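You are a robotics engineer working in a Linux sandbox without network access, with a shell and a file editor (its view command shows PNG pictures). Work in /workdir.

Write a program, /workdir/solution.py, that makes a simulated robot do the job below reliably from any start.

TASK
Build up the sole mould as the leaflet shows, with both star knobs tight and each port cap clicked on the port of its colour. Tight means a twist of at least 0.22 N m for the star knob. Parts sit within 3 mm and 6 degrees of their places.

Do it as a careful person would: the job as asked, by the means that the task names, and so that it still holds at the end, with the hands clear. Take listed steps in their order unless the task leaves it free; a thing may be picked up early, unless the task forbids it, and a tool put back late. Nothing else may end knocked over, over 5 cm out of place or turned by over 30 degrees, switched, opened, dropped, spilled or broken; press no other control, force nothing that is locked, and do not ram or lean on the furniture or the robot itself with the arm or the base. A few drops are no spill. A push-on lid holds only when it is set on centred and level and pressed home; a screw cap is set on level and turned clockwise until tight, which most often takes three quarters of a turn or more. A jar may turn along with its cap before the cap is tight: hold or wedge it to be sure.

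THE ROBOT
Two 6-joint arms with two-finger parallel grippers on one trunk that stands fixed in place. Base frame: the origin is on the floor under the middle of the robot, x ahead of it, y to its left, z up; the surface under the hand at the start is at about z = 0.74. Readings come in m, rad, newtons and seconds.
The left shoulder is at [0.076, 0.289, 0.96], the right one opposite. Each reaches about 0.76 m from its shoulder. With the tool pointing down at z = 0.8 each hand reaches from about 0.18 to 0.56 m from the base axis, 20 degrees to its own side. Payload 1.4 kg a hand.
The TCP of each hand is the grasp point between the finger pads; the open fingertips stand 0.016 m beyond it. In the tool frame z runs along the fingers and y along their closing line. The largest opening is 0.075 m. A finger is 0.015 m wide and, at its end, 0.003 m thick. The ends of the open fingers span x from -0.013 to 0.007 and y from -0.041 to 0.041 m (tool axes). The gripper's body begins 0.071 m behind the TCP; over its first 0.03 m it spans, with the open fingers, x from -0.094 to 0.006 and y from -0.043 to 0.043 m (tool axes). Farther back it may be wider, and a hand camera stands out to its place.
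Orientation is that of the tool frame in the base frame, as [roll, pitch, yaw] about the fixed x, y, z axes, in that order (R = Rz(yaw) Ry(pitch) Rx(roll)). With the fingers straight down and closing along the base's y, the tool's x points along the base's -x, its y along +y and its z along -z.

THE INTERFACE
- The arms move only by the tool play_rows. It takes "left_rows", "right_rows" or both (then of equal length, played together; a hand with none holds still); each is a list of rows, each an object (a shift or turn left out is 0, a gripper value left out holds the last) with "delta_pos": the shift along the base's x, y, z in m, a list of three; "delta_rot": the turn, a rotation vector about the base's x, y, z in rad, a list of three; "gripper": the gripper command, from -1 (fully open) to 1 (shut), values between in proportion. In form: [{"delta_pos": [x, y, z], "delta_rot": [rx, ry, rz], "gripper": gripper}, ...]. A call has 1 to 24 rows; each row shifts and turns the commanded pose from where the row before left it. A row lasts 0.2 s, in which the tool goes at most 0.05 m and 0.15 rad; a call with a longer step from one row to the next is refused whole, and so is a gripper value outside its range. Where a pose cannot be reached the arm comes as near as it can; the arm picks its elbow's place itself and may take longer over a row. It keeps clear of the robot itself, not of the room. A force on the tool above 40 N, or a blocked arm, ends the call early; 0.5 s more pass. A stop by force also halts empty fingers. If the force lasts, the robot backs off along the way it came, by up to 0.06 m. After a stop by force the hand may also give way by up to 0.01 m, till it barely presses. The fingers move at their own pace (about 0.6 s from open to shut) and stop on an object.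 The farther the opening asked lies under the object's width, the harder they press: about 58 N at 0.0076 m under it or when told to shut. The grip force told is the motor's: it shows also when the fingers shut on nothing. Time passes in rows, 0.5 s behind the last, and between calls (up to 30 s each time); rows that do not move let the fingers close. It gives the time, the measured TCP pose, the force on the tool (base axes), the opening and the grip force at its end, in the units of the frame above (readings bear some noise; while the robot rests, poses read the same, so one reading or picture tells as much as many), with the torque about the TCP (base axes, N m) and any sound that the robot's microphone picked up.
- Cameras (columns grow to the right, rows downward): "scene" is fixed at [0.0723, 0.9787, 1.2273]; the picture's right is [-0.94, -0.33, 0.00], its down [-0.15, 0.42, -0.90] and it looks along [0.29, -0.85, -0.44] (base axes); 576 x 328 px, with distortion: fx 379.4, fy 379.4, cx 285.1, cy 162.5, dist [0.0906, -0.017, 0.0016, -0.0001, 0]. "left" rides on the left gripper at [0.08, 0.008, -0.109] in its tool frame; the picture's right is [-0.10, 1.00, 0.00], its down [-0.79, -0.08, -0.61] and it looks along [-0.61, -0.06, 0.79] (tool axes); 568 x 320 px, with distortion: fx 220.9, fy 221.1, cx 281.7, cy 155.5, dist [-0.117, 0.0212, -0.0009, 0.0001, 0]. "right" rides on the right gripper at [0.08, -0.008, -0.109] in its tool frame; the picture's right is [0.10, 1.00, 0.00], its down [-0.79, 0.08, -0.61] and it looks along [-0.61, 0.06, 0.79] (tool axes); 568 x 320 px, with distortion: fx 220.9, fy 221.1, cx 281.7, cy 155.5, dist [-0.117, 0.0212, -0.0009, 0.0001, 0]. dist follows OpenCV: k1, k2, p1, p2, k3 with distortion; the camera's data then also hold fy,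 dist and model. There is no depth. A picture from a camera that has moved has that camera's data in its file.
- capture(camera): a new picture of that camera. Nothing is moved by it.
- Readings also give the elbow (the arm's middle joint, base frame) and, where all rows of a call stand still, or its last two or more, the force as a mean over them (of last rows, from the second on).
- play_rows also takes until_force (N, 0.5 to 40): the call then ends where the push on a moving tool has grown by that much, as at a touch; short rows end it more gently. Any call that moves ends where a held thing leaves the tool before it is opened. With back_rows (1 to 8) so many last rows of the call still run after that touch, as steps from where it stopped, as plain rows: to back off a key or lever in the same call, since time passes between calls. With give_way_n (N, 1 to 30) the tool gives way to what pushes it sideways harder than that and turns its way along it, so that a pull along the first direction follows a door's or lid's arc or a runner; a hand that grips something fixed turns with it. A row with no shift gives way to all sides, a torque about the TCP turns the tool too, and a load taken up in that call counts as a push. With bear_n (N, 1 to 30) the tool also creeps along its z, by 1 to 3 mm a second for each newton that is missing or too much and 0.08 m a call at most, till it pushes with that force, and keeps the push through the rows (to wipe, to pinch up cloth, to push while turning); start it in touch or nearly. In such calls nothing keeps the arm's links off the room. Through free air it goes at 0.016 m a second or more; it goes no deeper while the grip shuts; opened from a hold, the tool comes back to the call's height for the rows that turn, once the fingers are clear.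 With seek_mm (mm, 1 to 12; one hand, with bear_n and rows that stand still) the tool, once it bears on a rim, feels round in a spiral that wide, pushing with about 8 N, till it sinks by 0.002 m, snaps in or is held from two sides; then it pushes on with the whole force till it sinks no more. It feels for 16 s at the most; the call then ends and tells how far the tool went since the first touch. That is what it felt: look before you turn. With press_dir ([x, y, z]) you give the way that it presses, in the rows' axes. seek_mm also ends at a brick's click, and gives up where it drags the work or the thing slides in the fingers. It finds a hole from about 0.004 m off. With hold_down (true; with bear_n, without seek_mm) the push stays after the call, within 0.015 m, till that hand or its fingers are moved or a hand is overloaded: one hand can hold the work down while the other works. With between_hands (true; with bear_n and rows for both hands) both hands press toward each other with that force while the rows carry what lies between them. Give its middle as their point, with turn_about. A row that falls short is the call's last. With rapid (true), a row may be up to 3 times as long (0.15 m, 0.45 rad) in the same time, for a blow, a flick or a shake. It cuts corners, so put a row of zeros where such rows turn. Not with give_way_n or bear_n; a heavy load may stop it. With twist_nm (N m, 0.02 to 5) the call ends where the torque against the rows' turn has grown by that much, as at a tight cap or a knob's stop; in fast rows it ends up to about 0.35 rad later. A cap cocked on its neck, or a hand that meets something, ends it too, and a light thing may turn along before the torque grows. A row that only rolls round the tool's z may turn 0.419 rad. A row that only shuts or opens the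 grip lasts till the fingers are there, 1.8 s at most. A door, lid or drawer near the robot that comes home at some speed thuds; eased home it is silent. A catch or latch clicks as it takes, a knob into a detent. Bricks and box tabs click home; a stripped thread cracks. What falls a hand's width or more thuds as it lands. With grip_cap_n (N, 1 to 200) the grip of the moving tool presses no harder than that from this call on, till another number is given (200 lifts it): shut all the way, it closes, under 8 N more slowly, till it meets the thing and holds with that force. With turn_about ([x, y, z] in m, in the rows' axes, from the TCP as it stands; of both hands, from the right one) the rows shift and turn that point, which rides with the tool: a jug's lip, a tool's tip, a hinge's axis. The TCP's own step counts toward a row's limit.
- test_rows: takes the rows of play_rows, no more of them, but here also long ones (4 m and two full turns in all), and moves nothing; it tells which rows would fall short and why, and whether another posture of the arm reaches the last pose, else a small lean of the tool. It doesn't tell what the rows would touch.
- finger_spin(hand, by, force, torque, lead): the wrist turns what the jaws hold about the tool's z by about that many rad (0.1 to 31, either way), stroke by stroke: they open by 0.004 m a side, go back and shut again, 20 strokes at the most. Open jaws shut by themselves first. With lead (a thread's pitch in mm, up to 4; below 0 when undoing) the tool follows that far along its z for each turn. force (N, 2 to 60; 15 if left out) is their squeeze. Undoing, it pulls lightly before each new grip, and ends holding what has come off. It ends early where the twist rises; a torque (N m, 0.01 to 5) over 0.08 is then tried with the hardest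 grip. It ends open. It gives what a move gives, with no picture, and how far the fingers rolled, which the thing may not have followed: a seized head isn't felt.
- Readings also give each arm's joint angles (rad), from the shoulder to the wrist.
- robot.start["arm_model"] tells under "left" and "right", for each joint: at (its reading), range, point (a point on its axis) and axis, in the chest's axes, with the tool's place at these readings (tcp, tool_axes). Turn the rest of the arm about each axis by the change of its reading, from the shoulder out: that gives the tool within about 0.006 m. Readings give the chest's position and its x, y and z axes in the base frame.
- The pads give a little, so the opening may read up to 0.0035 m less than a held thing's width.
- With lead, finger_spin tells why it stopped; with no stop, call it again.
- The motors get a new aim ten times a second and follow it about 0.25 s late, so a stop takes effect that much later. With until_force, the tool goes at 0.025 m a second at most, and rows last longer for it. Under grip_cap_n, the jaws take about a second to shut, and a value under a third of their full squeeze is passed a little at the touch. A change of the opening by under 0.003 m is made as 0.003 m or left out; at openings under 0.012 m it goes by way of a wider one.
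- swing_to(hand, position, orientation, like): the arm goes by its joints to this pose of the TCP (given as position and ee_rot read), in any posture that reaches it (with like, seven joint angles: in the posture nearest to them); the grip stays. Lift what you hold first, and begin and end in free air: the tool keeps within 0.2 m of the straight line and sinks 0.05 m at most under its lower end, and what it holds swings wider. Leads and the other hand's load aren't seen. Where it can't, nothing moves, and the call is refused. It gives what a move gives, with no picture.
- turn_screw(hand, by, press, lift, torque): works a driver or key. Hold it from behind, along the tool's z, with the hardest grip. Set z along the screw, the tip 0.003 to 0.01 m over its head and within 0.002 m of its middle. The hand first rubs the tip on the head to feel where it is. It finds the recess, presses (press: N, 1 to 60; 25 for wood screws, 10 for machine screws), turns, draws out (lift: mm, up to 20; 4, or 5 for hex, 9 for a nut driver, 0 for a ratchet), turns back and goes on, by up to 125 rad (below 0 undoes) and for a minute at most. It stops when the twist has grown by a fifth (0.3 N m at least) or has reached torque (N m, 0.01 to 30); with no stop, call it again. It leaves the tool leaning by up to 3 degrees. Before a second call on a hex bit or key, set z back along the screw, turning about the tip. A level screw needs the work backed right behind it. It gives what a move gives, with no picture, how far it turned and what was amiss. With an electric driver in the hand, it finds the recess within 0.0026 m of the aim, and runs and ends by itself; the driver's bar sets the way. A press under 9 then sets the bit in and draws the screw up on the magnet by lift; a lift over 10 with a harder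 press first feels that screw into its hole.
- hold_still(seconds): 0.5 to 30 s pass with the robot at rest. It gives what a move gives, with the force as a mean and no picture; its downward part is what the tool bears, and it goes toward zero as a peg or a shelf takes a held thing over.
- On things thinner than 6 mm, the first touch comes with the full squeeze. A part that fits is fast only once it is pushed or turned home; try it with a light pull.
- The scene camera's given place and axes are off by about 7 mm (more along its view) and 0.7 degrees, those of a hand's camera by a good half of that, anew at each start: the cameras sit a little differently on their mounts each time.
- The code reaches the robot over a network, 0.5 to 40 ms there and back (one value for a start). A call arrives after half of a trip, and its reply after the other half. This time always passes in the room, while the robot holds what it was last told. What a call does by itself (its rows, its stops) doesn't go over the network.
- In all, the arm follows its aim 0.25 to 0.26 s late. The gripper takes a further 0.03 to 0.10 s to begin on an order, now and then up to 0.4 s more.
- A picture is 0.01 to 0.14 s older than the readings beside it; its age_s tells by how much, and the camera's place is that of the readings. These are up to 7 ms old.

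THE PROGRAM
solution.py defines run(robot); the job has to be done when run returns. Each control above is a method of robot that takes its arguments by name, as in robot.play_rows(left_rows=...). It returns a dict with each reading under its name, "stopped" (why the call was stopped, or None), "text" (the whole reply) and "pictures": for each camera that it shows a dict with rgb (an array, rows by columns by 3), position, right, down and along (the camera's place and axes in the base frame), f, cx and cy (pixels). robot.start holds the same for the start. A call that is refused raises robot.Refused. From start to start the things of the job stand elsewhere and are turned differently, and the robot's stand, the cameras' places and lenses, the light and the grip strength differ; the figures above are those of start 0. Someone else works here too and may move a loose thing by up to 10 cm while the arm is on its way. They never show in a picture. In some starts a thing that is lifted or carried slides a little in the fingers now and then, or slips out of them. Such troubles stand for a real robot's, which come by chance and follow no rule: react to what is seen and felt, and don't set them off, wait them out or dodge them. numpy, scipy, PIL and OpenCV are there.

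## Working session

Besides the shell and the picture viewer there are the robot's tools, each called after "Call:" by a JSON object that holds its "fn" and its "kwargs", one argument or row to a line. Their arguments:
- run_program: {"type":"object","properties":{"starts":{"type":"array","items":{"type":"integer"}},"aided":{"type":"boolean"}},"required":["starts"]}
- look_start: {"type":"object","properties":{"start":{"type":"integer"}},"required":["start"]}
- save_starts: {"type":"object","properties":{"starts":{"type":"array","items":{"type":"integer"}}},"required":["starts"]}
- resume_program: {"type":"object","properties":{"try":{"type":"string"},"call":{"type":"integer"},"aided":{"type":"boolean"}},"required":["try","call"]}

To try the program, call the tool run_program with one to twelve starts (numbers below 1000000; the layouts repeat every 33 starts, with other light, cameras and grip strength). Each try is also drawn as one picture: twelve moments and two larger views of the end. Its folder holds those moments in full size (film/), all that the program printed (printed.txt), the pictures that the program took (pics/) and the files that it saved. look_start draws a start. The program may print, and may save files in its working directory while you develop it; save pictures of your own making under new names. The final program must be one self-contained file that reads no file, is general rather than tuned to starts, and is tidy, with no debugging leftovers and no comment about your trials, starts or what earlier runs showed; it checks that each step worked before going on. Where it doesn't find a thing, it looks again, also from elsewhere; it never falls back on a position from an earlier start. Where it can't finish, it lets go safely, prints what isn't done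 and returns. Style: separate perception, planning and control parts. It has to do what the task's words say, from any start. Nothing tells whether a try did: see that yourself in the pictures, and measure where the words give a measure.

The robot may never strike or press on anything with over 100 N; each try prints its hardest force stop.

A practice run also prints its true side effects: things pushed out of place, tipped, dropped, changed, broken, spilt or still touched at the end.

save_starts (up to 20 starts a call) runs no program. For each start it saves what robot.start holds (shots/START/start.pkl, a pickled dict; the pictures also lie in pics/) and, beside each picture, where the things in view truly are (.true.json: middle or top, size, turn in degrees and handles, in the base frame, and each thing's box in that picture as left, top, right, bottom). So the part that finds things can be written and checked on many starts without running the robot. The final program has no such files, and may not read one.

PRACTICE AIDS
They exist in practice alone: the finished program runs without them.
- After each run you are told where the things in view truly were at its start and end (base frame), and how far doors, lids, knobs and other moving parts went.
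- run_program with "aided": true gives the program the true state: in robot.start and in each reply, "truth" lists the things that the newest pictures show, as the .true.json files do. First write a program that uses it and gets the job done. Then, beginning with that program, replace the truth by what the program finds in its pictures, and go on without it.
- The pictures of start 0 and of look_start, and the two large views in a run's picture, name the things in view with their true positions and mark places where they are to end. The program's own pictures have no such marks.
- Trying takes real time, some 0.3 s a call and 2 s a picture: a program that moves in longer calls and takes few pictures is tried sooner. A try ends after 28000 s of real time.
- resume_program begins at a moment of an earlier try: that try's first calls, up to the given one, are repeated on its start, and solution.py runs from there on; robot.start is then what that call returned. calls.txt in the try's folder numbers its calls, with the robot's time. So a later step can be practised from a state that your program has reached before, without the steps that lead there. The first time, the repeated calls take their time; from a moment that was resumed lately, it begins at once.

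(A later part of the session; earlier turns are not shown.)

```bash
cd /workdir; cat src/a_geometry.py src/b_robot.py
```

```text
"""Builds up the sole mould with two arms and their hand cameras.

The file has five parts: geometry, models (robot and mould), perception, planning and control,
followed by the job itself. Lengths are metres unless multiplied by MM; poses are 4x4 matrices.
"""
import itertools
from collections import namedtuple

import cv2
import numpy as np
from scipy.interpolate import CubicSpline
from scipy.spatial import ConvexHull
from scipy.spatial.transform import Rotation

MM = 1e-3
DEG = np.pi / 180
HANDS = ('left', 'right')
TABLE = 0.74


class Trouble(Exception):
    """A step did not work out."""


# ======================================================================================
# Geometry
# ======================================================================================

def pose(rotation=np.eye(3), position=(0, 0, 0)):
    T = np.eye(4)
    T[:3, :3], T[:3, 3] = rotation, position
    return T


def shift(x=0., y=0., z=0.):
    return pose(position=(x, y, z))


def turn(axis, angle):
    """Rotation about the x (0), y (1) or z (2) axis."""
    T, i, j = np.eye(4), (axis + 1) % 3, (axis + 2) % 3
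    T[i, i] = T[j, j] = np.cos(angle)
    T[j, i], T[i, j] = np.sin(angle), -np.sin(angle)
    return T


def flat(x, y, z, yaw):
    return shift(x, y, z) @ turn(2, yaw)


def yaw_of(T):
    return np.arctan2(T[1, 0], T[0, 0])


def lean_of(T):
    """Angle between a frame's z axis and the vertical."""
    return np.arccos(np.clip(T[2, 2], -1, 1))


def inv(T):
    return pose(T[:3, :3].T, -T[:3, :3].T @ T[:3, 3])


def apply(T, points):
    return np.asarray(points, float) @ T[:3, :3].T + T[:3, 3]


def from_twist(v):
    return pose(cv2.Rodrigues(np.array(v[3:], float))[0], v[:3])


def to_twist(T):
    return np.r_[T[:3, 3], Rotation.from_matrix(T[:3, :3]).as_rotvec()]


def adjoint(T):
    """Carries a twist (shift, turn) from frame T into T's parent frame."""
    R, (x, y, z) = T[:3, :3], T[:3, 3]
    A = np.zeros((6, 6))
    A[:3, :3] = A[3:, 3:] = R
    A[:3, 3:] = np.array([[0, -z, y], [z, 0, -x], [-y, x, 0]]) @ R
    return A


def difference(goal, T):
    """Shift and rotation vector, both in the parent's axes, that take T to goal."""
    return np.r_[goal[:3, 3] - T[:3, 3], to_twist(goal @ inv(T))[3:]]


def displaced(T, step):
    """The inverse of difference()."""
    return pose(from_twist(step)[:3, :3] @ T[:3, :3], T[:3, 3] + step[:3])


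def spread(mm, degrees):
    """Covariance of a twist from standard deviations, one or three of each kind."""
    return np.diag(np.r_[np.ones(3) * mm * MM, np.ones(3) * degrees * DEG] ** 2)


def unit(v):
    return v / (np.linalg.norm(v, axis=-1, keepdims=True) + 1e-12)


def norm(v):
    return np.linalg.norm(v, axis=-1)


def circle(x, y, radius, n=16):
    a = np.arange(n) * 2 * np.pi / n
    return np.c_[x + radius * np.cos(a), y + radius * np.sin(a)]


def box(x0, x1, y0, y1):
    return np.array([(x0, y0), (x1, y0), (x1, y1), (x0, y1)], float)


def along(points, step, closed=True):
    """Points about one step apart on a polyline, with their tangents."""
    points = np.asarray(points, float)
    ends = np.roll(points, -1, 0) if closed else points[1:]
    samples = [(a + (b - a) * (k + .5) / n, unit(b - a)) for a, b in zip(points, ends)
               for n in [max(1, round(norm(b - a) / step))] for k in range(n)]
    return np.array([s[0] for s in samples]), np.array([s[1] for s in samples])


class Solids:
    """A union of convex solids, each given as planes n.x + d <= 0."""

    def __init__(self, pieces):
        self.pieces = list(pieces)
        self.planes = np.vstack(self.pieces) if self.pieces else np.array([[0, 0, 1, 1e3]])
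        self.firsts = np.cumsum([0] + [len(p) for p in self.pieces[:-1]])

    def __add__(self, other):
        return Solids(self.pieces + other.pieces)

    def placed(self, T, grown=0.):
        return Solids(p @ inv(T) - (0, 0, 0, grown) for p in self.pieces)

    def distance(self, points):
        """A lower bound of each point's distance; negative inside."""
        heights = points @ self.planes[:, :3].T + self.planes[:, 3]
        return np.maximum.reduceat(heights, self.firsts, axis=-1).min(-1)

    def hide(self, points, eye):
        """Whether the straight way from each point to the eye passes through a solid."""
        here = points @ self.planes[:, :3].T + self.planes[:, 3]
        rate = self.planes @ np.r_[eye, 1] - here + 1e-12
        crossing = -here / rate
        enters = np.maximum.reduceat(np.where(rate < 0, crossing, 0), self.firsts, axis=1)
        leaves = np.minimum.reduceat(np.where(rate > 0, crossing, 1), self.firsts, axis=1)
        return (np.maximum(enters, 0) < np.minimum(leaves, 1)).any(1)


def hull(points):
    """The planes of the convex hull of some points."""
    return np.unique(ConvexHull(points).equations.round(7), axis=0)


# ======================================================================================
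# Models
# ======================================================================================

class Shape:
    """A rigid body: solids for clearance and occlusion, edges for fitting. Built in mm."""

    def __init__(self):
        self.solids = Solids([])
        self.corners = []
        self.edges = np.zeros((0, 13))      # point, tangent, both face normals, crease shows
        self.barrels = []                   # x, y, radius, bottom, top of round sides

    def solid(self, corners):
        self.corners.append(np.array(corners) * MM)
        self.solids += Solids([hull(self.corners[-1])])
        return self

    def edge(self, points, tangents, one, other, crease):
        n = len(points)
        faces = [np.broadcast_to(f, (n, 3)) for f in (one, other)]
        self.edges = np.vstack([self.edges, np.c_[points * MM, tangents, *faces, np.full(n, crease)]])
        return self

    def rim(self, outline, z, step, up=1, crease=True, closed=True):
        """The edge of a level face; the outline runs anticlockwise round the material."""
        points, tangents = along(np.c_[outline, np.full(len(outline), z)], step, closed)
        return self.edge(points, tangents, (0, 0, up), np.cross(tangents, (0, 0, 1)), crease)

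    def hole(self, x, y, radius, z, up=1):
        return self.rim(circle(x, y, radius * 1.035, 12)[::-1], z, 99, up)

    def block(self, outline, bottom, top):
        return self.solid([(*p, z) for p in outline for z in (bottom, top)])

    def prism(self, outline, bottom, top, step, crease=True):
        self.rim(outline, top, step, 1, crease).rim(outline, bottom, step, -1, crease)
        return self.block(outline, bottom, top)

    def cylinder(self, x, y, radius, bottom, top, crease=False):
        self.barrels.append(np.array([x, y, radius, bottom, top]) * MM)
        for z, up in ((top, 1), (bottom, -1)):
            self.rim(circle(x, y, radius * 1.01, 20), z, 99, up, crease)
        return self.block(circle(x, y, radius, 10), bottom, top)

    def outline(self, eye):
        """Points and tangents of the edges that an eye, given in the body's frame, can see."""
        e = self.edges
        one, other = (((eye - e[:, :3]) * e[:, k:k + 3]).sum(1) > 0 for k in (6, 9))
        rows = [e[(one != other) | (one & other & (e[:, 12] > 0)), :6]]
        for x, y, radius, bottom, top in self.barrels:
            away = eye[:2] - (x, y)
            if norm(away) > 1.5 * radius:
                n = max(1, int((top - bottom) / (3 * MM)))
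                for side in (-1, 1):
                    a = np.arctan2(away[1], away[0]) + side * np.arccos(radius / norm(away))
                    rows.append([(x + radius * np.cos(a), y + radius * np.sin(a),
                                  bottom + (top - bottom) * (k + .5) / n, 0, 0, 1) for k in range(n)])
        rows = np.vstack(rows)
        rows = rows[~self.solids.placed(np.eye(4), -0.5 * MM).hide(rows[:, :3], eye)]
        return rows[:, :3], rows[:, 3:]


# Sections of a finger in the tool frame: z, back x, front x, thickness (mm).
FINGER = np.array([(15.7, -4.4, 6.5, 2.8), (8.2, -11.4, 6.9, 4.2), (0, -18.4, 7, 5.5), (-10, -27, 7, 7.6),
                   (-20, -37, 7.3, 10.7), (-32, -49, 7.3, 15.9), (-45, -63, 7, 21.7), (-71, -94, 7, 24.4)])
PALM = box(-94, 8, -55, 55), -150, -66
WRIST = circle(-44, 0, 42, 8), -215, -150
CAMERA = box(0, 108, -28, 28), -150, -100
OPEN = 75 * MM


def gripper_shape(width):
    """Fingers and palm at an opening, with the finger edges that the hand's camera sees."""
    shape, half = Shape(), width / MM / 2
    for side in (-1, 1):
        for a, b in ((0, 3), (3, 7)):
            shape.solid([(x, side * (half + t), z) for z, back, front, thick in FINGER[[a, b]]
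                         for x in (back, front) for t in (0, thick)])
        outer = [(6.9, 3.1, 14), (6.8, 4.6, 6), (7.2, 5.8, -2), (6.5, 7.6, -10), (7.4, 10.7, -20),
                 (7.3, 15.9, -32), (7, 21.7, -45)]
        inner = [(2.7, 0, 15.8), (-4.4, 0, 15.7), (-11.4, 0, 8.2), (-18.4, 0, -.1), (-24.1, 0, -11.4)]
        for line in (outer, inner, [(6.8, .6, 15.4), (6.9, 2.5, 15.4)]):
            points = (np.array(line) + (0, half, 0)) * (1, side, 1)
            shape.edge(*along(points, 3, False), (1, 0, 0), (1, 0, 0), True)
    return shape.block(*PALM)


class Linkage:
    """The nominal kinematics of one arm, in six joint angles."""
    AXES = (2, 1, 1, 1, 0, 2)
    LINKS = [shift(), shift(.02), shift(z=.264), shift(-.06, 0, .245), shift(z=.0741), shift()]
    TOOL = shift(.0444, 0, .1662)
    MASSES = ((1, (0, 0, .13), 1.2), (2, (-.05, 0, .13), 1.), (3, (0, 0, .04), .45),
              (4, (0, 0, .02), .4), (5, (0, 0, .07), .7))
    LOW = np.array([-2.5, -1.53, .04, -1.53, -1.53, -2.05])
    HIGH = np.array([2.5, 2.05, 3.05, 1.53, 1.53, 2.05])

    def __init__(self, hand, chest):
        self.origin = np.array(chest) + (.06, .3 if hand == 'left' else -.3, 0)

    def frames(self, q):
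        """The frame of every joint, then that of the tool."""
        frames = [shift(*self.origin)]
        for link, axis, angle in zip(self.LINKS, self.AXES, q):
            frames.append(frames[-1] @ link @ turn(axis, angle))
        return frames[1:] + [frames[-1] @ self.TOOL]

    def twists(self, frames):
        """What each joint's turning does, as columns in the base frame."""
        axes = np.array([F[:3, a] for F, a in zip(frames, self.AXES)])
        return np.c_[np.cross([F[:3, 3] for F in frames[:6]], axes), axes].T

    def gravity(self, q):
        frames = self.frames(q)
        twists, torque = self.twists(frames), np.zeros(6)
        for k, centre, mass in self.MASSES:
            x, y, _ = apply(frames[k], centre)
            torque[:k + 1] += np.array([0, 0, -1, -y, x, 0]) @ twists[:, :k + 1] * 9.81 * mass
        return torque

    def angles(self, T):
        """Joint angles for one tool pose or a stack of them, limits aside; NaN out of reach."""
        R = T[..., :3, :3]
        x, y, z = np.moveaxis(T[..., :3, 3] - R @ self.TOOL[:3, 3] - self.origin, -1, 0)
        q0 = np.arctan2(y, x)
        radial = np.cos(q0)[..., None] * R[..., 0, :] + np.sin(q0)[..., None] * R[..., 1, :]
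        across = np.cos(q0)[..., None] * R[..., 1, :] - np.sin(q0)[..., None] * R[..., 0, :]
        pitch = np.arctan2(radial[..., 2], R[..., 2, 2]) % (2 * np.pi)
        upper, fore, wrist = self.LINKS[2][2, 3], self.LINKS[3][:3, 3], self.LINKS[4][2, 3]
        out = np.hypot(x, y) - self.LINKS[1][0, 3] - wrist * np.sin(pitch)
        up = z - wrist * np.cos(pitch)
        c = (out ** 2 + up ** 2 - upper ** 2 - fore @ fore) / (2 * upper * norm(fore))
        bend = np.arccos(np.where(abs(c) <= 1, c, np.nan))
        q1 = np.arctan2(out, up) - np.arctan2(norm(fore) * np.sin(bend), upper + norm(fore) * c)
        q2 = bend - np.arctan2(fore[0], fore[2])
        return np.stack([q0, q1, q2, pitch - q1 - q2, -np.arcsin(np.clip(across[..., 2], -1, 1)),
                         np.arctan2(across[..., 0], across[..., 1])], -1)


def tool_pose(position, yaw=0., tilt=0., roll=0.):
    """Fingers down, the camera towards the robot at yaw 0; tilt points them away from the camera."""
    return flat(*position, yaw) @ turn(1, np.pi - tilt) @ turn(0, roll)
```

```bash
cd /workdir; cat src/c_mould.py src/d_vision.py
```

```text
BASE_HEIGHT, BOARD_HEIGHT = 20, 8
SOLE = np.array([(26.9, 28.8), (15.2, 27.4), (3.5, 25.7), (-8.2, 23.9), (-20, 22.9), (-31.8, 22.7), (-43.6, 22.3),
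                 (-55.4, 21.1), (-66.3, 16.8), (-73.6, 7.8), (-74.8, -3.9), (-69.5, -14.2), (-59.4, -20.2),
                 (-47.8, -22.2), (-36, -22.9), (-24.2, -23.7), (-12.4, -24.7), (-.7, -26), (11.1, -27.6),
                 (22.8, -28.6), (34.6, -28.2), (46.3, -26.1), (57.3, -21.8), (66.7, -14.8), (73.3, -5),
                 (75.5, 6.5), (71.3, 17.3), (61.8, 24.1), (50.5, 27.4), (38.7, 28.8)])
PIN_HOLES = [(x, y) for x in (-80, 80) for y in (-42, 42)]
STUDS = [(-113, 0), (113, 0)]
PORTS = {'red': (-118, -56), 'blue': (118, -56)}


def smooth(outline, n):
    spline = CubicSpline(np.arange(len(outline) + 1), np.vstack([outline, outline[:1]]), bc_type='periodic')
    return spline(np.arange(n) * len(outline) / n)


def base_shape():
    """The mould base; its origin is the middle of its top, x runs from heel to toe."""
    shape = Shape().prism(box(-135, 135, -75, 75), -BASE_HEIGHT, 0, 6, crease=False).rim(smooth(SOLE, 90), .3, 99)
    for x, y in PIN_HOLES:
        shape.hole(x, y, 5.33, 0)
    for x, y in PORTS.values():
        shape.rim(circle(x, y, 13.72), .45, 99).block(circle(x, y, 6, 8), 0, 18)
    for x, y in STUDS:
        shape.block(circle(x, y, 4.3, 8), 0, 50)
    return shape


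def board_shape(depth, width):
    return Shape().prism(box(-depth / 2, depth / 2, -width / 2, width / 2), -BOARD_HEIGHT, 0, 8, crease=False)


def sole_outline(grown):
    points = smooth(SOLE, 400)
    return points + grown * unit(np.roll(points, -1, 0) - np.roll(points, 1, 0))[:, ::-1] * (1, -1)


def sole_side(side):
    """One long side of the inserts' outline, from heel to toe."""
    points = sole_outline(-.2)
    points = np.roll(points, -points[:, 0].argmin(), 0)
    tip = points[:, 0].argmax()
    return points[:tip + 1] if side < 0 else np.vstack([points[tip:], points[:1]])[::-1]


def resampled(line, step):
    lengths = np.r_[0, np.cumsum(norm(np.diff(line, axis=0)))]
    at = np.linspace(0, lengths[-1], max(2, round(lengths[-1] / step) + 1))
    return np.c_[np.interp(at, lengths, line[:, 0]), np.interp(at, lengths, line[:, 1])]


def insert_shape(x0, x1, holes):
    """The piece of the sole between two cuts, centred between them."""
    sides = [sole_side(side) for side in (-1, 1)]
    sides = [np.c_[x, np.interp(x, *s.T)] for s in sides for x in [np.linspace(max(x0, s[0, 0]), min(x1, s[-1, 0]), 300)]]
    middle = np.array([(x0 + x1) / 2, 0])
    fine, coarse = (np.vstack([resampled(sides[0], step), resampled(sides[1], step)[::-1]]) - middle for step in (3, 14))
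    fine = fine[norm(fine - np.roll(fine, 1, 0)) > .1]
    shape = Shape().rim(fine, 12, 3).rim(fine, 0, 3, -1).block(coarse, 0, 12)
    for x, y, radius in holes:
        shape.hole(x - middle[0], y, radius, 12).hole(x - middle[0], y, radius, 0, -1)
    return shape


def ring_shape(side):
    """The side ring on the base's -y or +y side; its origin lies midway between its holes."""
    points = sole_outline(.9)
    points = np.roll(points, -np.argmax(points[:, 1] * side < 0), 0)
    curve = resampled(points[points[:, 1] * side > .25], 4)[::-1]
    outline = np.vstack([curve, np.array([(95, .25), (95, 55), (-95, 55), (-95, .25)]) * side]) - (0, 42 * side)
    shape = Shape().rim(outline, 24, 4).rim(outline, 0, 8, -1)
    steps = np.vstack([(-95 * side, .25 * side), resampled(curve, 16), (95 * side, .25 * side)]) - (0, 42 * side)
    for a, b in zip(steps, steps[1:]):
        shape.block([a, b, (b[0], 13 * side), (a[0], 13 * side)], 0, 24)
    for x in (-80, 80):
        shape.hole(x, 0, 5.5, 24)
    return shape


def plate_shape():
    """The core plate; its origin is the middle of the face that rests on the rings."""
    half = np.array([(95, -55), (95, -15), (127, -15), (127, 15), (95, 15), (95, 55)])
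    shape = Shape().rim(np.vstack([half, -half]), 8, 6).rim(np.vstack([half, -half]), 0, 12, -1)
    shape.block(box(-95, 95, -55, 55), 0, 8).block(box(-127, 127, -15, 15), 0, 8).block(SOLE[::3] * .9, -6, 0)
    for x, y, radius in [(*p, 5.5) for p in PIN_HOLES] + [(*p, 4.6) for p in STUDS] + [(50, 0, 6.3)]:
        shape.hole(x, y, radius, 8)
    shape.prism(box(-41, 21, -7, 7), 21, 36.5, 4, crease=False)
    return shape.block(box(-39, -29, -5, 5), 8, 21).block(box(9, 19, -5, 5), 8, 21)


def knob_shape():
    shape, arc = Shape().cylinder(0, 0, 8.5, 0, 12), np.linspace(-80, 80, 6) * DEG
    centres = circle(0, 0, 10, 5)
    outline = np.array([c + 8 * np.array([np.cos(k * 72 * DEG + a), np.sin(k * 72 * DEG + a)])
                        for k, c in enumerate(centres) for a in arc])
    shape.rim(outline, 24.4, 99, 1, False).rim(outline, 12, 99, -1, False)
    for centre in centres:
        shape.barrels.append(np.r_[centre, 8, 12, 25] * MM)
        shape.block(circle(*centre, 8, 8), 12, 25)
    return shape.block(centres, 12, 25).hole(0, 0, 4, 0, -1)


SHAPES = {
    'heel': insert_shape(-76.5, -28.5, [(-62, 0, 3.4), (-40, 0, 3.4)]),
    'waist': insert_shape(-27.5, 21.5, [(-18, 0, 3.4), (-3, 0, 7.35), (12, 0, 3.4)]),
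    'toe': insert_shape(22.5, 76.5, [(34, 3, 3.4), (60, 3, 3.4)]),
    'vent': Shape().cylinder(0, 0, 6.8, 1, 13.5).rim(circle(0, 0, 3.5, 8), 13.5, 99),
    'pin': Shape().cylinder(0, 0, 5, 1.5, 56.5),
    'outer ring': ring_shape(-1),
    'inner ring': ring_shape(1),
    'plate': plate_shape(),
    'sprue': Shape().cylinder(0, 0, 6, .5, 8).cylinder(0, 0, 12, 8, 22).hole(0, 0, 7, 22),
    'collar': Shape().cylinder(0, 0, 12, 0, 8).hole(0, 0, 4.5, 8).hole(0, 0, 4.5, 0, -1),
    'knob': knob_shape(),
    'cap': Shape().cylinder(0, 0, 9, 0, 24).hole(0, 0, 4.5, 0, -1),
}
LANDMARKS = {'base': base_shape(), 'parts board': board_shape(300, 260), 'plates board': board_shape(310, 270)}


# ======================================================================================
# Perception
# ======================================================================================

class View:
    """One picture of a hand camera, with the arm's readings at that moment."""

    def __init__(self, picture, hand, reading, width):
        self.rgb = np.ascontiguousarray(picture['rgb'][..., :3])
        self.light = (self.rgb.astype(np.float32) / 255) ** 2.2
        self.focal = np.array([picture['f'], picture['fy']])
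        self.centre = np.array([picture['cx'], picture['cy']])
        self.lens = np.array(picture['dist'], float)
        self.size = np.array(self.rgb.shape[1::-1])
        self.hand, self.reading, self.width = hand, reading, width
        self.tool = self.camera = None      # calibrated poses
        self.blockers = Solids([])

    def pixels(self, points):
        """Where points given in the camera's frame appear."""
        x, y = np.moveaxis(np.clip(points[..., :2] / np.maximum(points[..., 2:], MM), -2, 2), -1, 0)
        k1, k2, p1, p2, k3 = self.lens
        r2 = x * x + y * y
        gain = 1 + r2 * (k1 + r2 * (k2 + r2 * k3))
        return np.stack([x * gain + 2 * p1 * x * y + p2 * (r2 + 2 * x * x),
                         y * gain + p1 * (r2 + 2 * y * y) + 2 * p2 * x * y], -1) * self.focal + self.centre

    def project(self, points):
        return self.pixels(apply(inv(self.camera), points))

    def rays(self, pixels):
        """The viewing directions of pixels, in the base frame."""
        K = np.array([[self.focal[0], 0, self.centre[0]], [0, self.focal[1], self.centre[1]], [0, 0, 1]])
        xy = cv2.undistortPointsIter(np.array(pixels, float).reshape(-1, 1, 2), K, self.lens, None, None,
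                                     (3, 30, 1e-7)).reshape(-1, 2)
        return np.c_[xy, np.ones(len(xy))] @ self.camera[:3, :3].T

    def on_plane(self, pixels, z):
        rays, eye = self.rays(pixels), self.camera[:3, 3]
        return eye + rays * (z - eye[2]) / np.minimum(rays[:, 2:], -1e-3)

    def inside(self, pixels, border=3):
        return ((pixels > border) & (pixels < self.size - 1 - border)).all(-1)

    def gripper_mask(self):
        mask = np.zeros(self.rgb.shape[:2], np.uint8)
        for corners in gripper_shape(self.width).corners:
            cv2.fillConvexPoly(mask, cv2.convexHull(self.project(apply(self.tool, corners)).astype(np.int32)), 1)
        return cv2.dilate(mask, np.ones((7, 7)))

    def look_at(self, points):
        """The colours at a grid of level points, and how well each is seen (0: not at all)."""
        pixels, away = self.project(points), self.camera[:3, 3] - points
        free = self.inside(pixels, 1) & (self.sample(self.gripper_mask(), pixels, cv2.INTER_NEAREST) == 0)
        free &= -away @ self.camera[:3, 2] > .4 * norm(away)
        return self.sample(self.rgb, pixels).astype(np.float32), free * away[..., 2] ** 3 / norm(away) ** 5

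    @staticmethod
    def sample(image, pixels, method=cv2.INTER_LINEAR):
        return cv2.remap(image, pixels.astype(np.float32), None, method, borderMode=cv2.BORDER_REPLICATE)


class Edges:
    """A shape's edges in one view, each paired with the best contrast step across it."""

    def __init__(self, view, shape, T, reach, blockers):
        body = inv(view.camera) @ T
        points, tangents = shape.outline(inv(body)[:3, 3])
        seen = apply(body, points)
        keep = view.inside(view.pixels(seen)) & (seen[:, 2] > .03)
        keep[keep] = ~blockers.hide(apply(T, points[keep]), view.camera[:3, 3])
        self.view, self.points, seen = view, points[keep], seen[keep]
        self.pixels = view.pixels(seen)
        slopes = np.stack([view.pixels(seen + e) - self.pixels for e in np.eye(3) * 1e-5], -1) / 1e-5
        ways = unit(np.einsum('nij,nj->ni', slopes, tangents[keep] @ body[:3, :3].T))
        self.normals = ways[:, ::-1] * (1, -1)
        self.gains = np.einsum('ni,nij->nj', self.normals, slopes) * seen[:, 2:]
        self.offsets, self.strength = self.search(ways, reach) if len(seen) else np.zeros((2, 0))

    def search(self, ways, reach):
        steps = np.arange(-reach - 1.5, reach + 1.6, .5)
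        lines = self.pixels[:, None] + steps[:, None] * self.normals[:, None]
        profile = sum(View.sample(self.view.light, lines + k * ways[:, None], cv2.INTER_CUBIC) for k in (-1, 0, 1)) / 3
        slope, steps = norm(profile[:, 2:] - profile[:, :-2]), steps[1:-1]
        contrast = 75 * slope / np.sqrt(abs(profile[:, 1:-1].mean(2)) + .004)
        peak = (slope[:, 1:-1] >= slope[:, 2:]) & (slope[:, 1:-1] >= slope[:, :-2])
        score = peak * contrast[:, 1:-1] * np.exp(-.5 * (steps[1:-1] / (.7 * reach)) ** 2)
        rows, best = np.arange(len(score)), score.argmax(1) + 1
        a, b, c = (slope[rows, best + k] for k in (-1, 0, 1))
        offsets = steps[best] + .25 * np.clip((a - c) / np.minimum(a - 2 * b + c, -1e-9), -1, 1)
        return offsets, contrast[rows, best] * peak[rows, best - 1]

    def misses(self, T):
        """How far each edge lies from its contrast step, in pixels, and how the pose changes that."""
        body = inv(self.view.camera) @ T
        seen = apply(body, self.points)
        pull = self.gains @ body[:3, :3] / seen[:, 2:]
        return (self.gains * seen).sum(1) / seen[:, 2] - self.offsets, np.c_[pull, np.cross(self.points, pull)]

    def equations(self, T, scale):
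        miss, J = self.misses(T)
        weight = np.clip(self.strength / 4 - .5, 0, 1) / (1 + (miss / scale) ** 2) ** 2 / max(scale, .5) ** 2
        return J.T @ (weight[:, None] * J), J.T @ (weight * miss)

    def hits(self, T):
        return (abs(self.misses(T)[0]) < .6) & (self.strength > 4)


def edge_field(image, blur):
    """Edge directions as doubled angles, of length near 1 wherever there is clear contrast."""
    image = cv2.GaussianBlur(image.astype(np.float32), (0, 0), .7)
    gx, gy = (cv2.Sobel(image, cv2.CV_32F, *order) / 8 for order in ((1, 0), (0, 1)))
    xx, yy, xy = (gx * gx).mean(2), (gy * gy).mean(2), (gx * gy).mean(2)
    field = np.dstack([xx - yy, 2 * xy]) / (xx + yy + 30)[..., None]
    return cv2.GaussianBlur(field, (0, 0), blur)


def doubled(normals):
    x, y = normals.T
    return np.c_[x * x - y * y, 2 * x * y]


def search_pose(view, shape, T, doubt, blockers):
    """Narrows a widely uncertain pose down by scoring random poses against the picture's edges."""
    random = np.random.default_rng(0)
    for blur in (4, 3, 2, 1.5, 1):
        edges = Edges(view, shape, T, 1, blockers)
        if len(edges.points) < 8:
            break
        thin, body = slice(None, None, 1 + len(edges.points) // 200), inv(view.camera) @ T
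        slopes = np.stack([view.pixels(apply(body @ from_twist(e), edges.points[thin])) - edges.pixels[thin]
                           for e in np.eye(6) * 1e-5]) / 1e-5
        twists = random.multivariate_normal(np.zeros(6), doubt, 3000 if blur == 4 else 1000)
        twists[0] = 0
        field = view.sample(edge_field(view.rgb, blur), edges.pixels[thin] + np.tensordot(twists, slopes, 1))
        best = twists[np.argsort(-np.tensordot(field, doubled(edges.normals[thin]), 2))[:12]]
        T, doubt = T @ from_twist(best[0]), (best - best[0]).T @ (best - best[0]) / 12 + doubt / 25
    return T


class TopView:
    """A level plane as seen from straight above, merged from several views. The table is white."""

    def __init__(self, views, region, z, step):
        x0, x1, y0, y1 = region
        self.corner, self.step = np.array([x0, y0, z]), step
        self.points = np.dstack(np.meshgrid(np.arange(x0, x1, step), np.arange(y0, y1, step), z))
        colours, quality = (np.array(a) for a in zip(*(v.look_at(self.points) for v in views)))
        colours /= np.array([v.white for v in views], np.float32)[:, None, None]
        used = quality > .3 * quality.max(0)
        colours[~used] = np.inf
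        middle = np.maximum(used.sum(0) - 1, 0) // 2
        self.seen = used.any(0)
        self.colour = np.take_along_axis(np.sort(colours, 0), middle[None, ..., None], 0)[0]
        self.colour[~self.seen] = 1

    def match(self, channels, template, yaws):
        """Best score and its yaw at each place. template(yaw) gives points and their channel weights."""
        best, best_yaw = np.full(self.seen.shape, -np.inf), np.zeros(self.seen.shape)
        for yaw in yaws:
            points, weights = template(yaw)
            cells = np.round(points[:, :2] / self.step).astype(int)
            half = abs(cells).max(0)
            kernel = np.zeros((2 * half[1] + 1, 2 * half[0] + 1, weights.shape[1]), np.float32)
            np.add.at(kernel, tuple((cells + half).T[::-1]), weights)
            score = sum(cv2.filter2D(np.float32(channels[..., k]), -1, kernel[..., k], borderType=cv2.BORDER_CONSTANT)
                        for k in range(weights.shape[1]))
            best_yaw[score > best], best = yaw, np.maximum(best, score)
        return best, best_yaw

    def peaks(self, score, yaw, count, apart):
        """The best few matches as (score, pose)."""
        found, score = [], score.copy()
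        for _ in range(count):
            cell = np.unravel_index(score.argmax(), score.shape)
            found.append((score[cell], flat(*self.points[cell], yaw[cell])))
            score[norm(self.points - self.points[cell]) < apart] = -np.inf
        return found


Fit = namedtuple('Fit', 'pose information hits edges')
PICTURE_NOISE = spread(.3, .08)


def fit_pose(views, shape, T, doubt, reaches=(4, 3, 2, 1.5), surroundings=Solids([]), own_gripper=True):
    """Refines a shape's pose from its edges. With several views each camera may be a little off."""
    start, prior = T, np.linalg.inv(doubt)
    slack = [np.zeros(6) for _ in views]
    for reach in reaches:
        matches = [Edges(v, shape, T @ from_twist(s), reach, v.blockers + surroundings if own_gripper else surroundings)
                   for v, s in zip(views, slack)]
        for _ in range(3):
            information, pull, parts = np.zeros((6, 6)), np.zeros(6), []
            for match, s in zip(matches, slack):
                H, b = match.equations(T @ from_twist(s), .3 * reach)
                A = adjoint(inv(T) @ match.view.tool)
                noise = A @ PICTURE_NOISE @ A.T * (len(views) > 1)
                damping = np.linalg.inv(np.eye(6) + H @ noise)
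                parts.append((noise, damping @ H, damping @ (b - H @ s)))
                information, pull = information + parts[-1][1], pull + parts[-1][2]
            step = -np.linalg.solve(information + prior, pull + prior @ to_twist(inv(start) @ T))
            slack = [-noise @ (b + H @ step) for noise, H, b in parts]
            T = T @ from_twist(step)
    hits = [m.hits(T @ from_twist(s)) for m, s in zip(matches, slack)]
    return Fit(T, information, sum(h.sum() for h in hits), sum(len(h) for h in hits))


class Calibration:
    """Where the arms and their cameras truly are, found from pictures of the landmarks.

    Per arm it estimates six joint offsets, the arm's mounting, the camera's mounting and the
    joints' sag per torque; per landmark its place on the table.
    """
    ARM_DOUBT = np.r_[[.05] * 6, [.012] * 3, [.025] * 3, [.004] * 3, [.008] * 3, 1e-5, .002, .003, .008, .008, 1e-5]
    MARK_DOUBT = np.array([.015, .015, .05])
    MARKS = ('base', 'parts board', 'plates board')

    def __init__(self, linkages, mounts):
        self.linkages, self.mounts = linkages, mounts
        self.doubt = np.r_[self.ARM_DOUBT, self.ARM_DOUBT, np.tile(self.MARK_DOUBT, len(self.MARKS))]
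        self.values = np.zeros(len(self.doubt))
        self.covariance = np.diag(self.doubt ** 2)
        self.marks, self.sightings = {}, []

    def columns(self, name):
        first = 24 * HANDS.index(name) if name in HANDS else 48 + 3 * self.MARKS.index(name)
        return slice(first, first + (24 if name in HANDS else 3))

    def mark(self, name):
        x, y, yaw = self.values[self.columns(name)]
        return self.marks[name] @ flat(x, y, 0, yaw)

    def mount(self, hand):
        """The camera's pose in the tool frame."""
        return self.mounts[hand] @ from_twist(self.values[self.columns(hand)][12:18])

    def stand(self, hand):
        origin = shift(*self.linkages[hand].origin)
        return origin @ from_twist(self.values[self.columns(hand)][6:12]) @ inv(origin)

    def true_frames(self, hand, q, torque):
        x, stand = self.values[self.columns(hand)], self.stand(hand)
        return [stand @ F for F in self.linkages[hand].frames(q + x[:6] + x[18:] * torque)]

    def tool(self, hand, q):
        return self.true_frames(hand, q, self.linkages[hand].gravity(q))[-1]

    def angles(self, hand, T, sag=True):
        """The joint readings at which the tool truly has pose T."""
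        linkage, x = self.linkages[hand], self.values[self.columns(hand)]
        q = linkage.angles(inv(self.stand(hand)) @ T) - x[:6]
        return q - x[18:] * linkage.gravity(q) if sag else q

    def locate(self, view):
        view.tool = self.tool(view.hand, view.reading)
        view.camera = view.tool @ self.mount(view.hand)
        view.blockers = gripper_shape(view.width).solids.placed(view.tool, 1.5 * MM)

    def predict(self, hand, q, torque, name):
        """A landmark's pose in the camera frame, its slope by the estimates, and its noise."""
        J, own = np.zeros((6, len(self.values))), self.columns(hand)
        if name == 'fingers':
            J[:, own][:, 12:18] = -adjoint(self.mount(hand))
            return inv(self.mount(hand)), J, spread(.1, .05)
        linkage, frames, mark = self.linkages[hand], self.true_frames(hand, q, torque), self.mark(name)
        camera, joints = frames[-1] @ self.mount(hand), linkage.twists(frames)
        J[:, own] = -adjoint(inv(mark)) @ np.c_[joints, adjoint(shift(*linkage.origin)), adjoint(camera), joints * torque]
        J[:, self.columns(name)] = np.eye(6)[:, [0, 1, 5]]
        A = adjoint(inv(mark) @ frames[-1])
        return inv(camera) @ mark, J, A @ PICTURE_NOISE @ A.T

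    def doubt_of(self, view, name):
        """The covariance of a landmark's pose as this view should show it."""
        _, J, noise = self.predict(view.hand, view.reading, self.linkages[view.hand].gravity(view.reading), name)
        return J @ self.covariance @ J.T + noise

    def add(self, view, name, fit):
        torque = self.linkages[view.hand].gravity(view.reading)
        self.sightings.append((view.hand, view.reading, torque, name, inv(view.camera) @ fit.pose, fit.information))

    def solve(self, rounds=2, robust=True):
        for _ in range(rounds):
            H, b = np.diag(self.doubt ** -2), self.values * self.doubt ** -2
            for hand, q, torque, name, seen, information in self.sightings:
                expected, J, noise = self.predict(hand, q, torque, name)
                miss = to_twist(inv(seen) @ expected)
                W = np.linalg.solve(np.eye(6) + information @ noise, information)
                W = W / (1 + robust * (miss @ W @ miss) / 20)
                H, b = H + J.T @ W @ J, b + J.T @ W @ miss
            self.covariance = np.linalg.inv(H)
            self.values = self.values - self.covariance @ b
```

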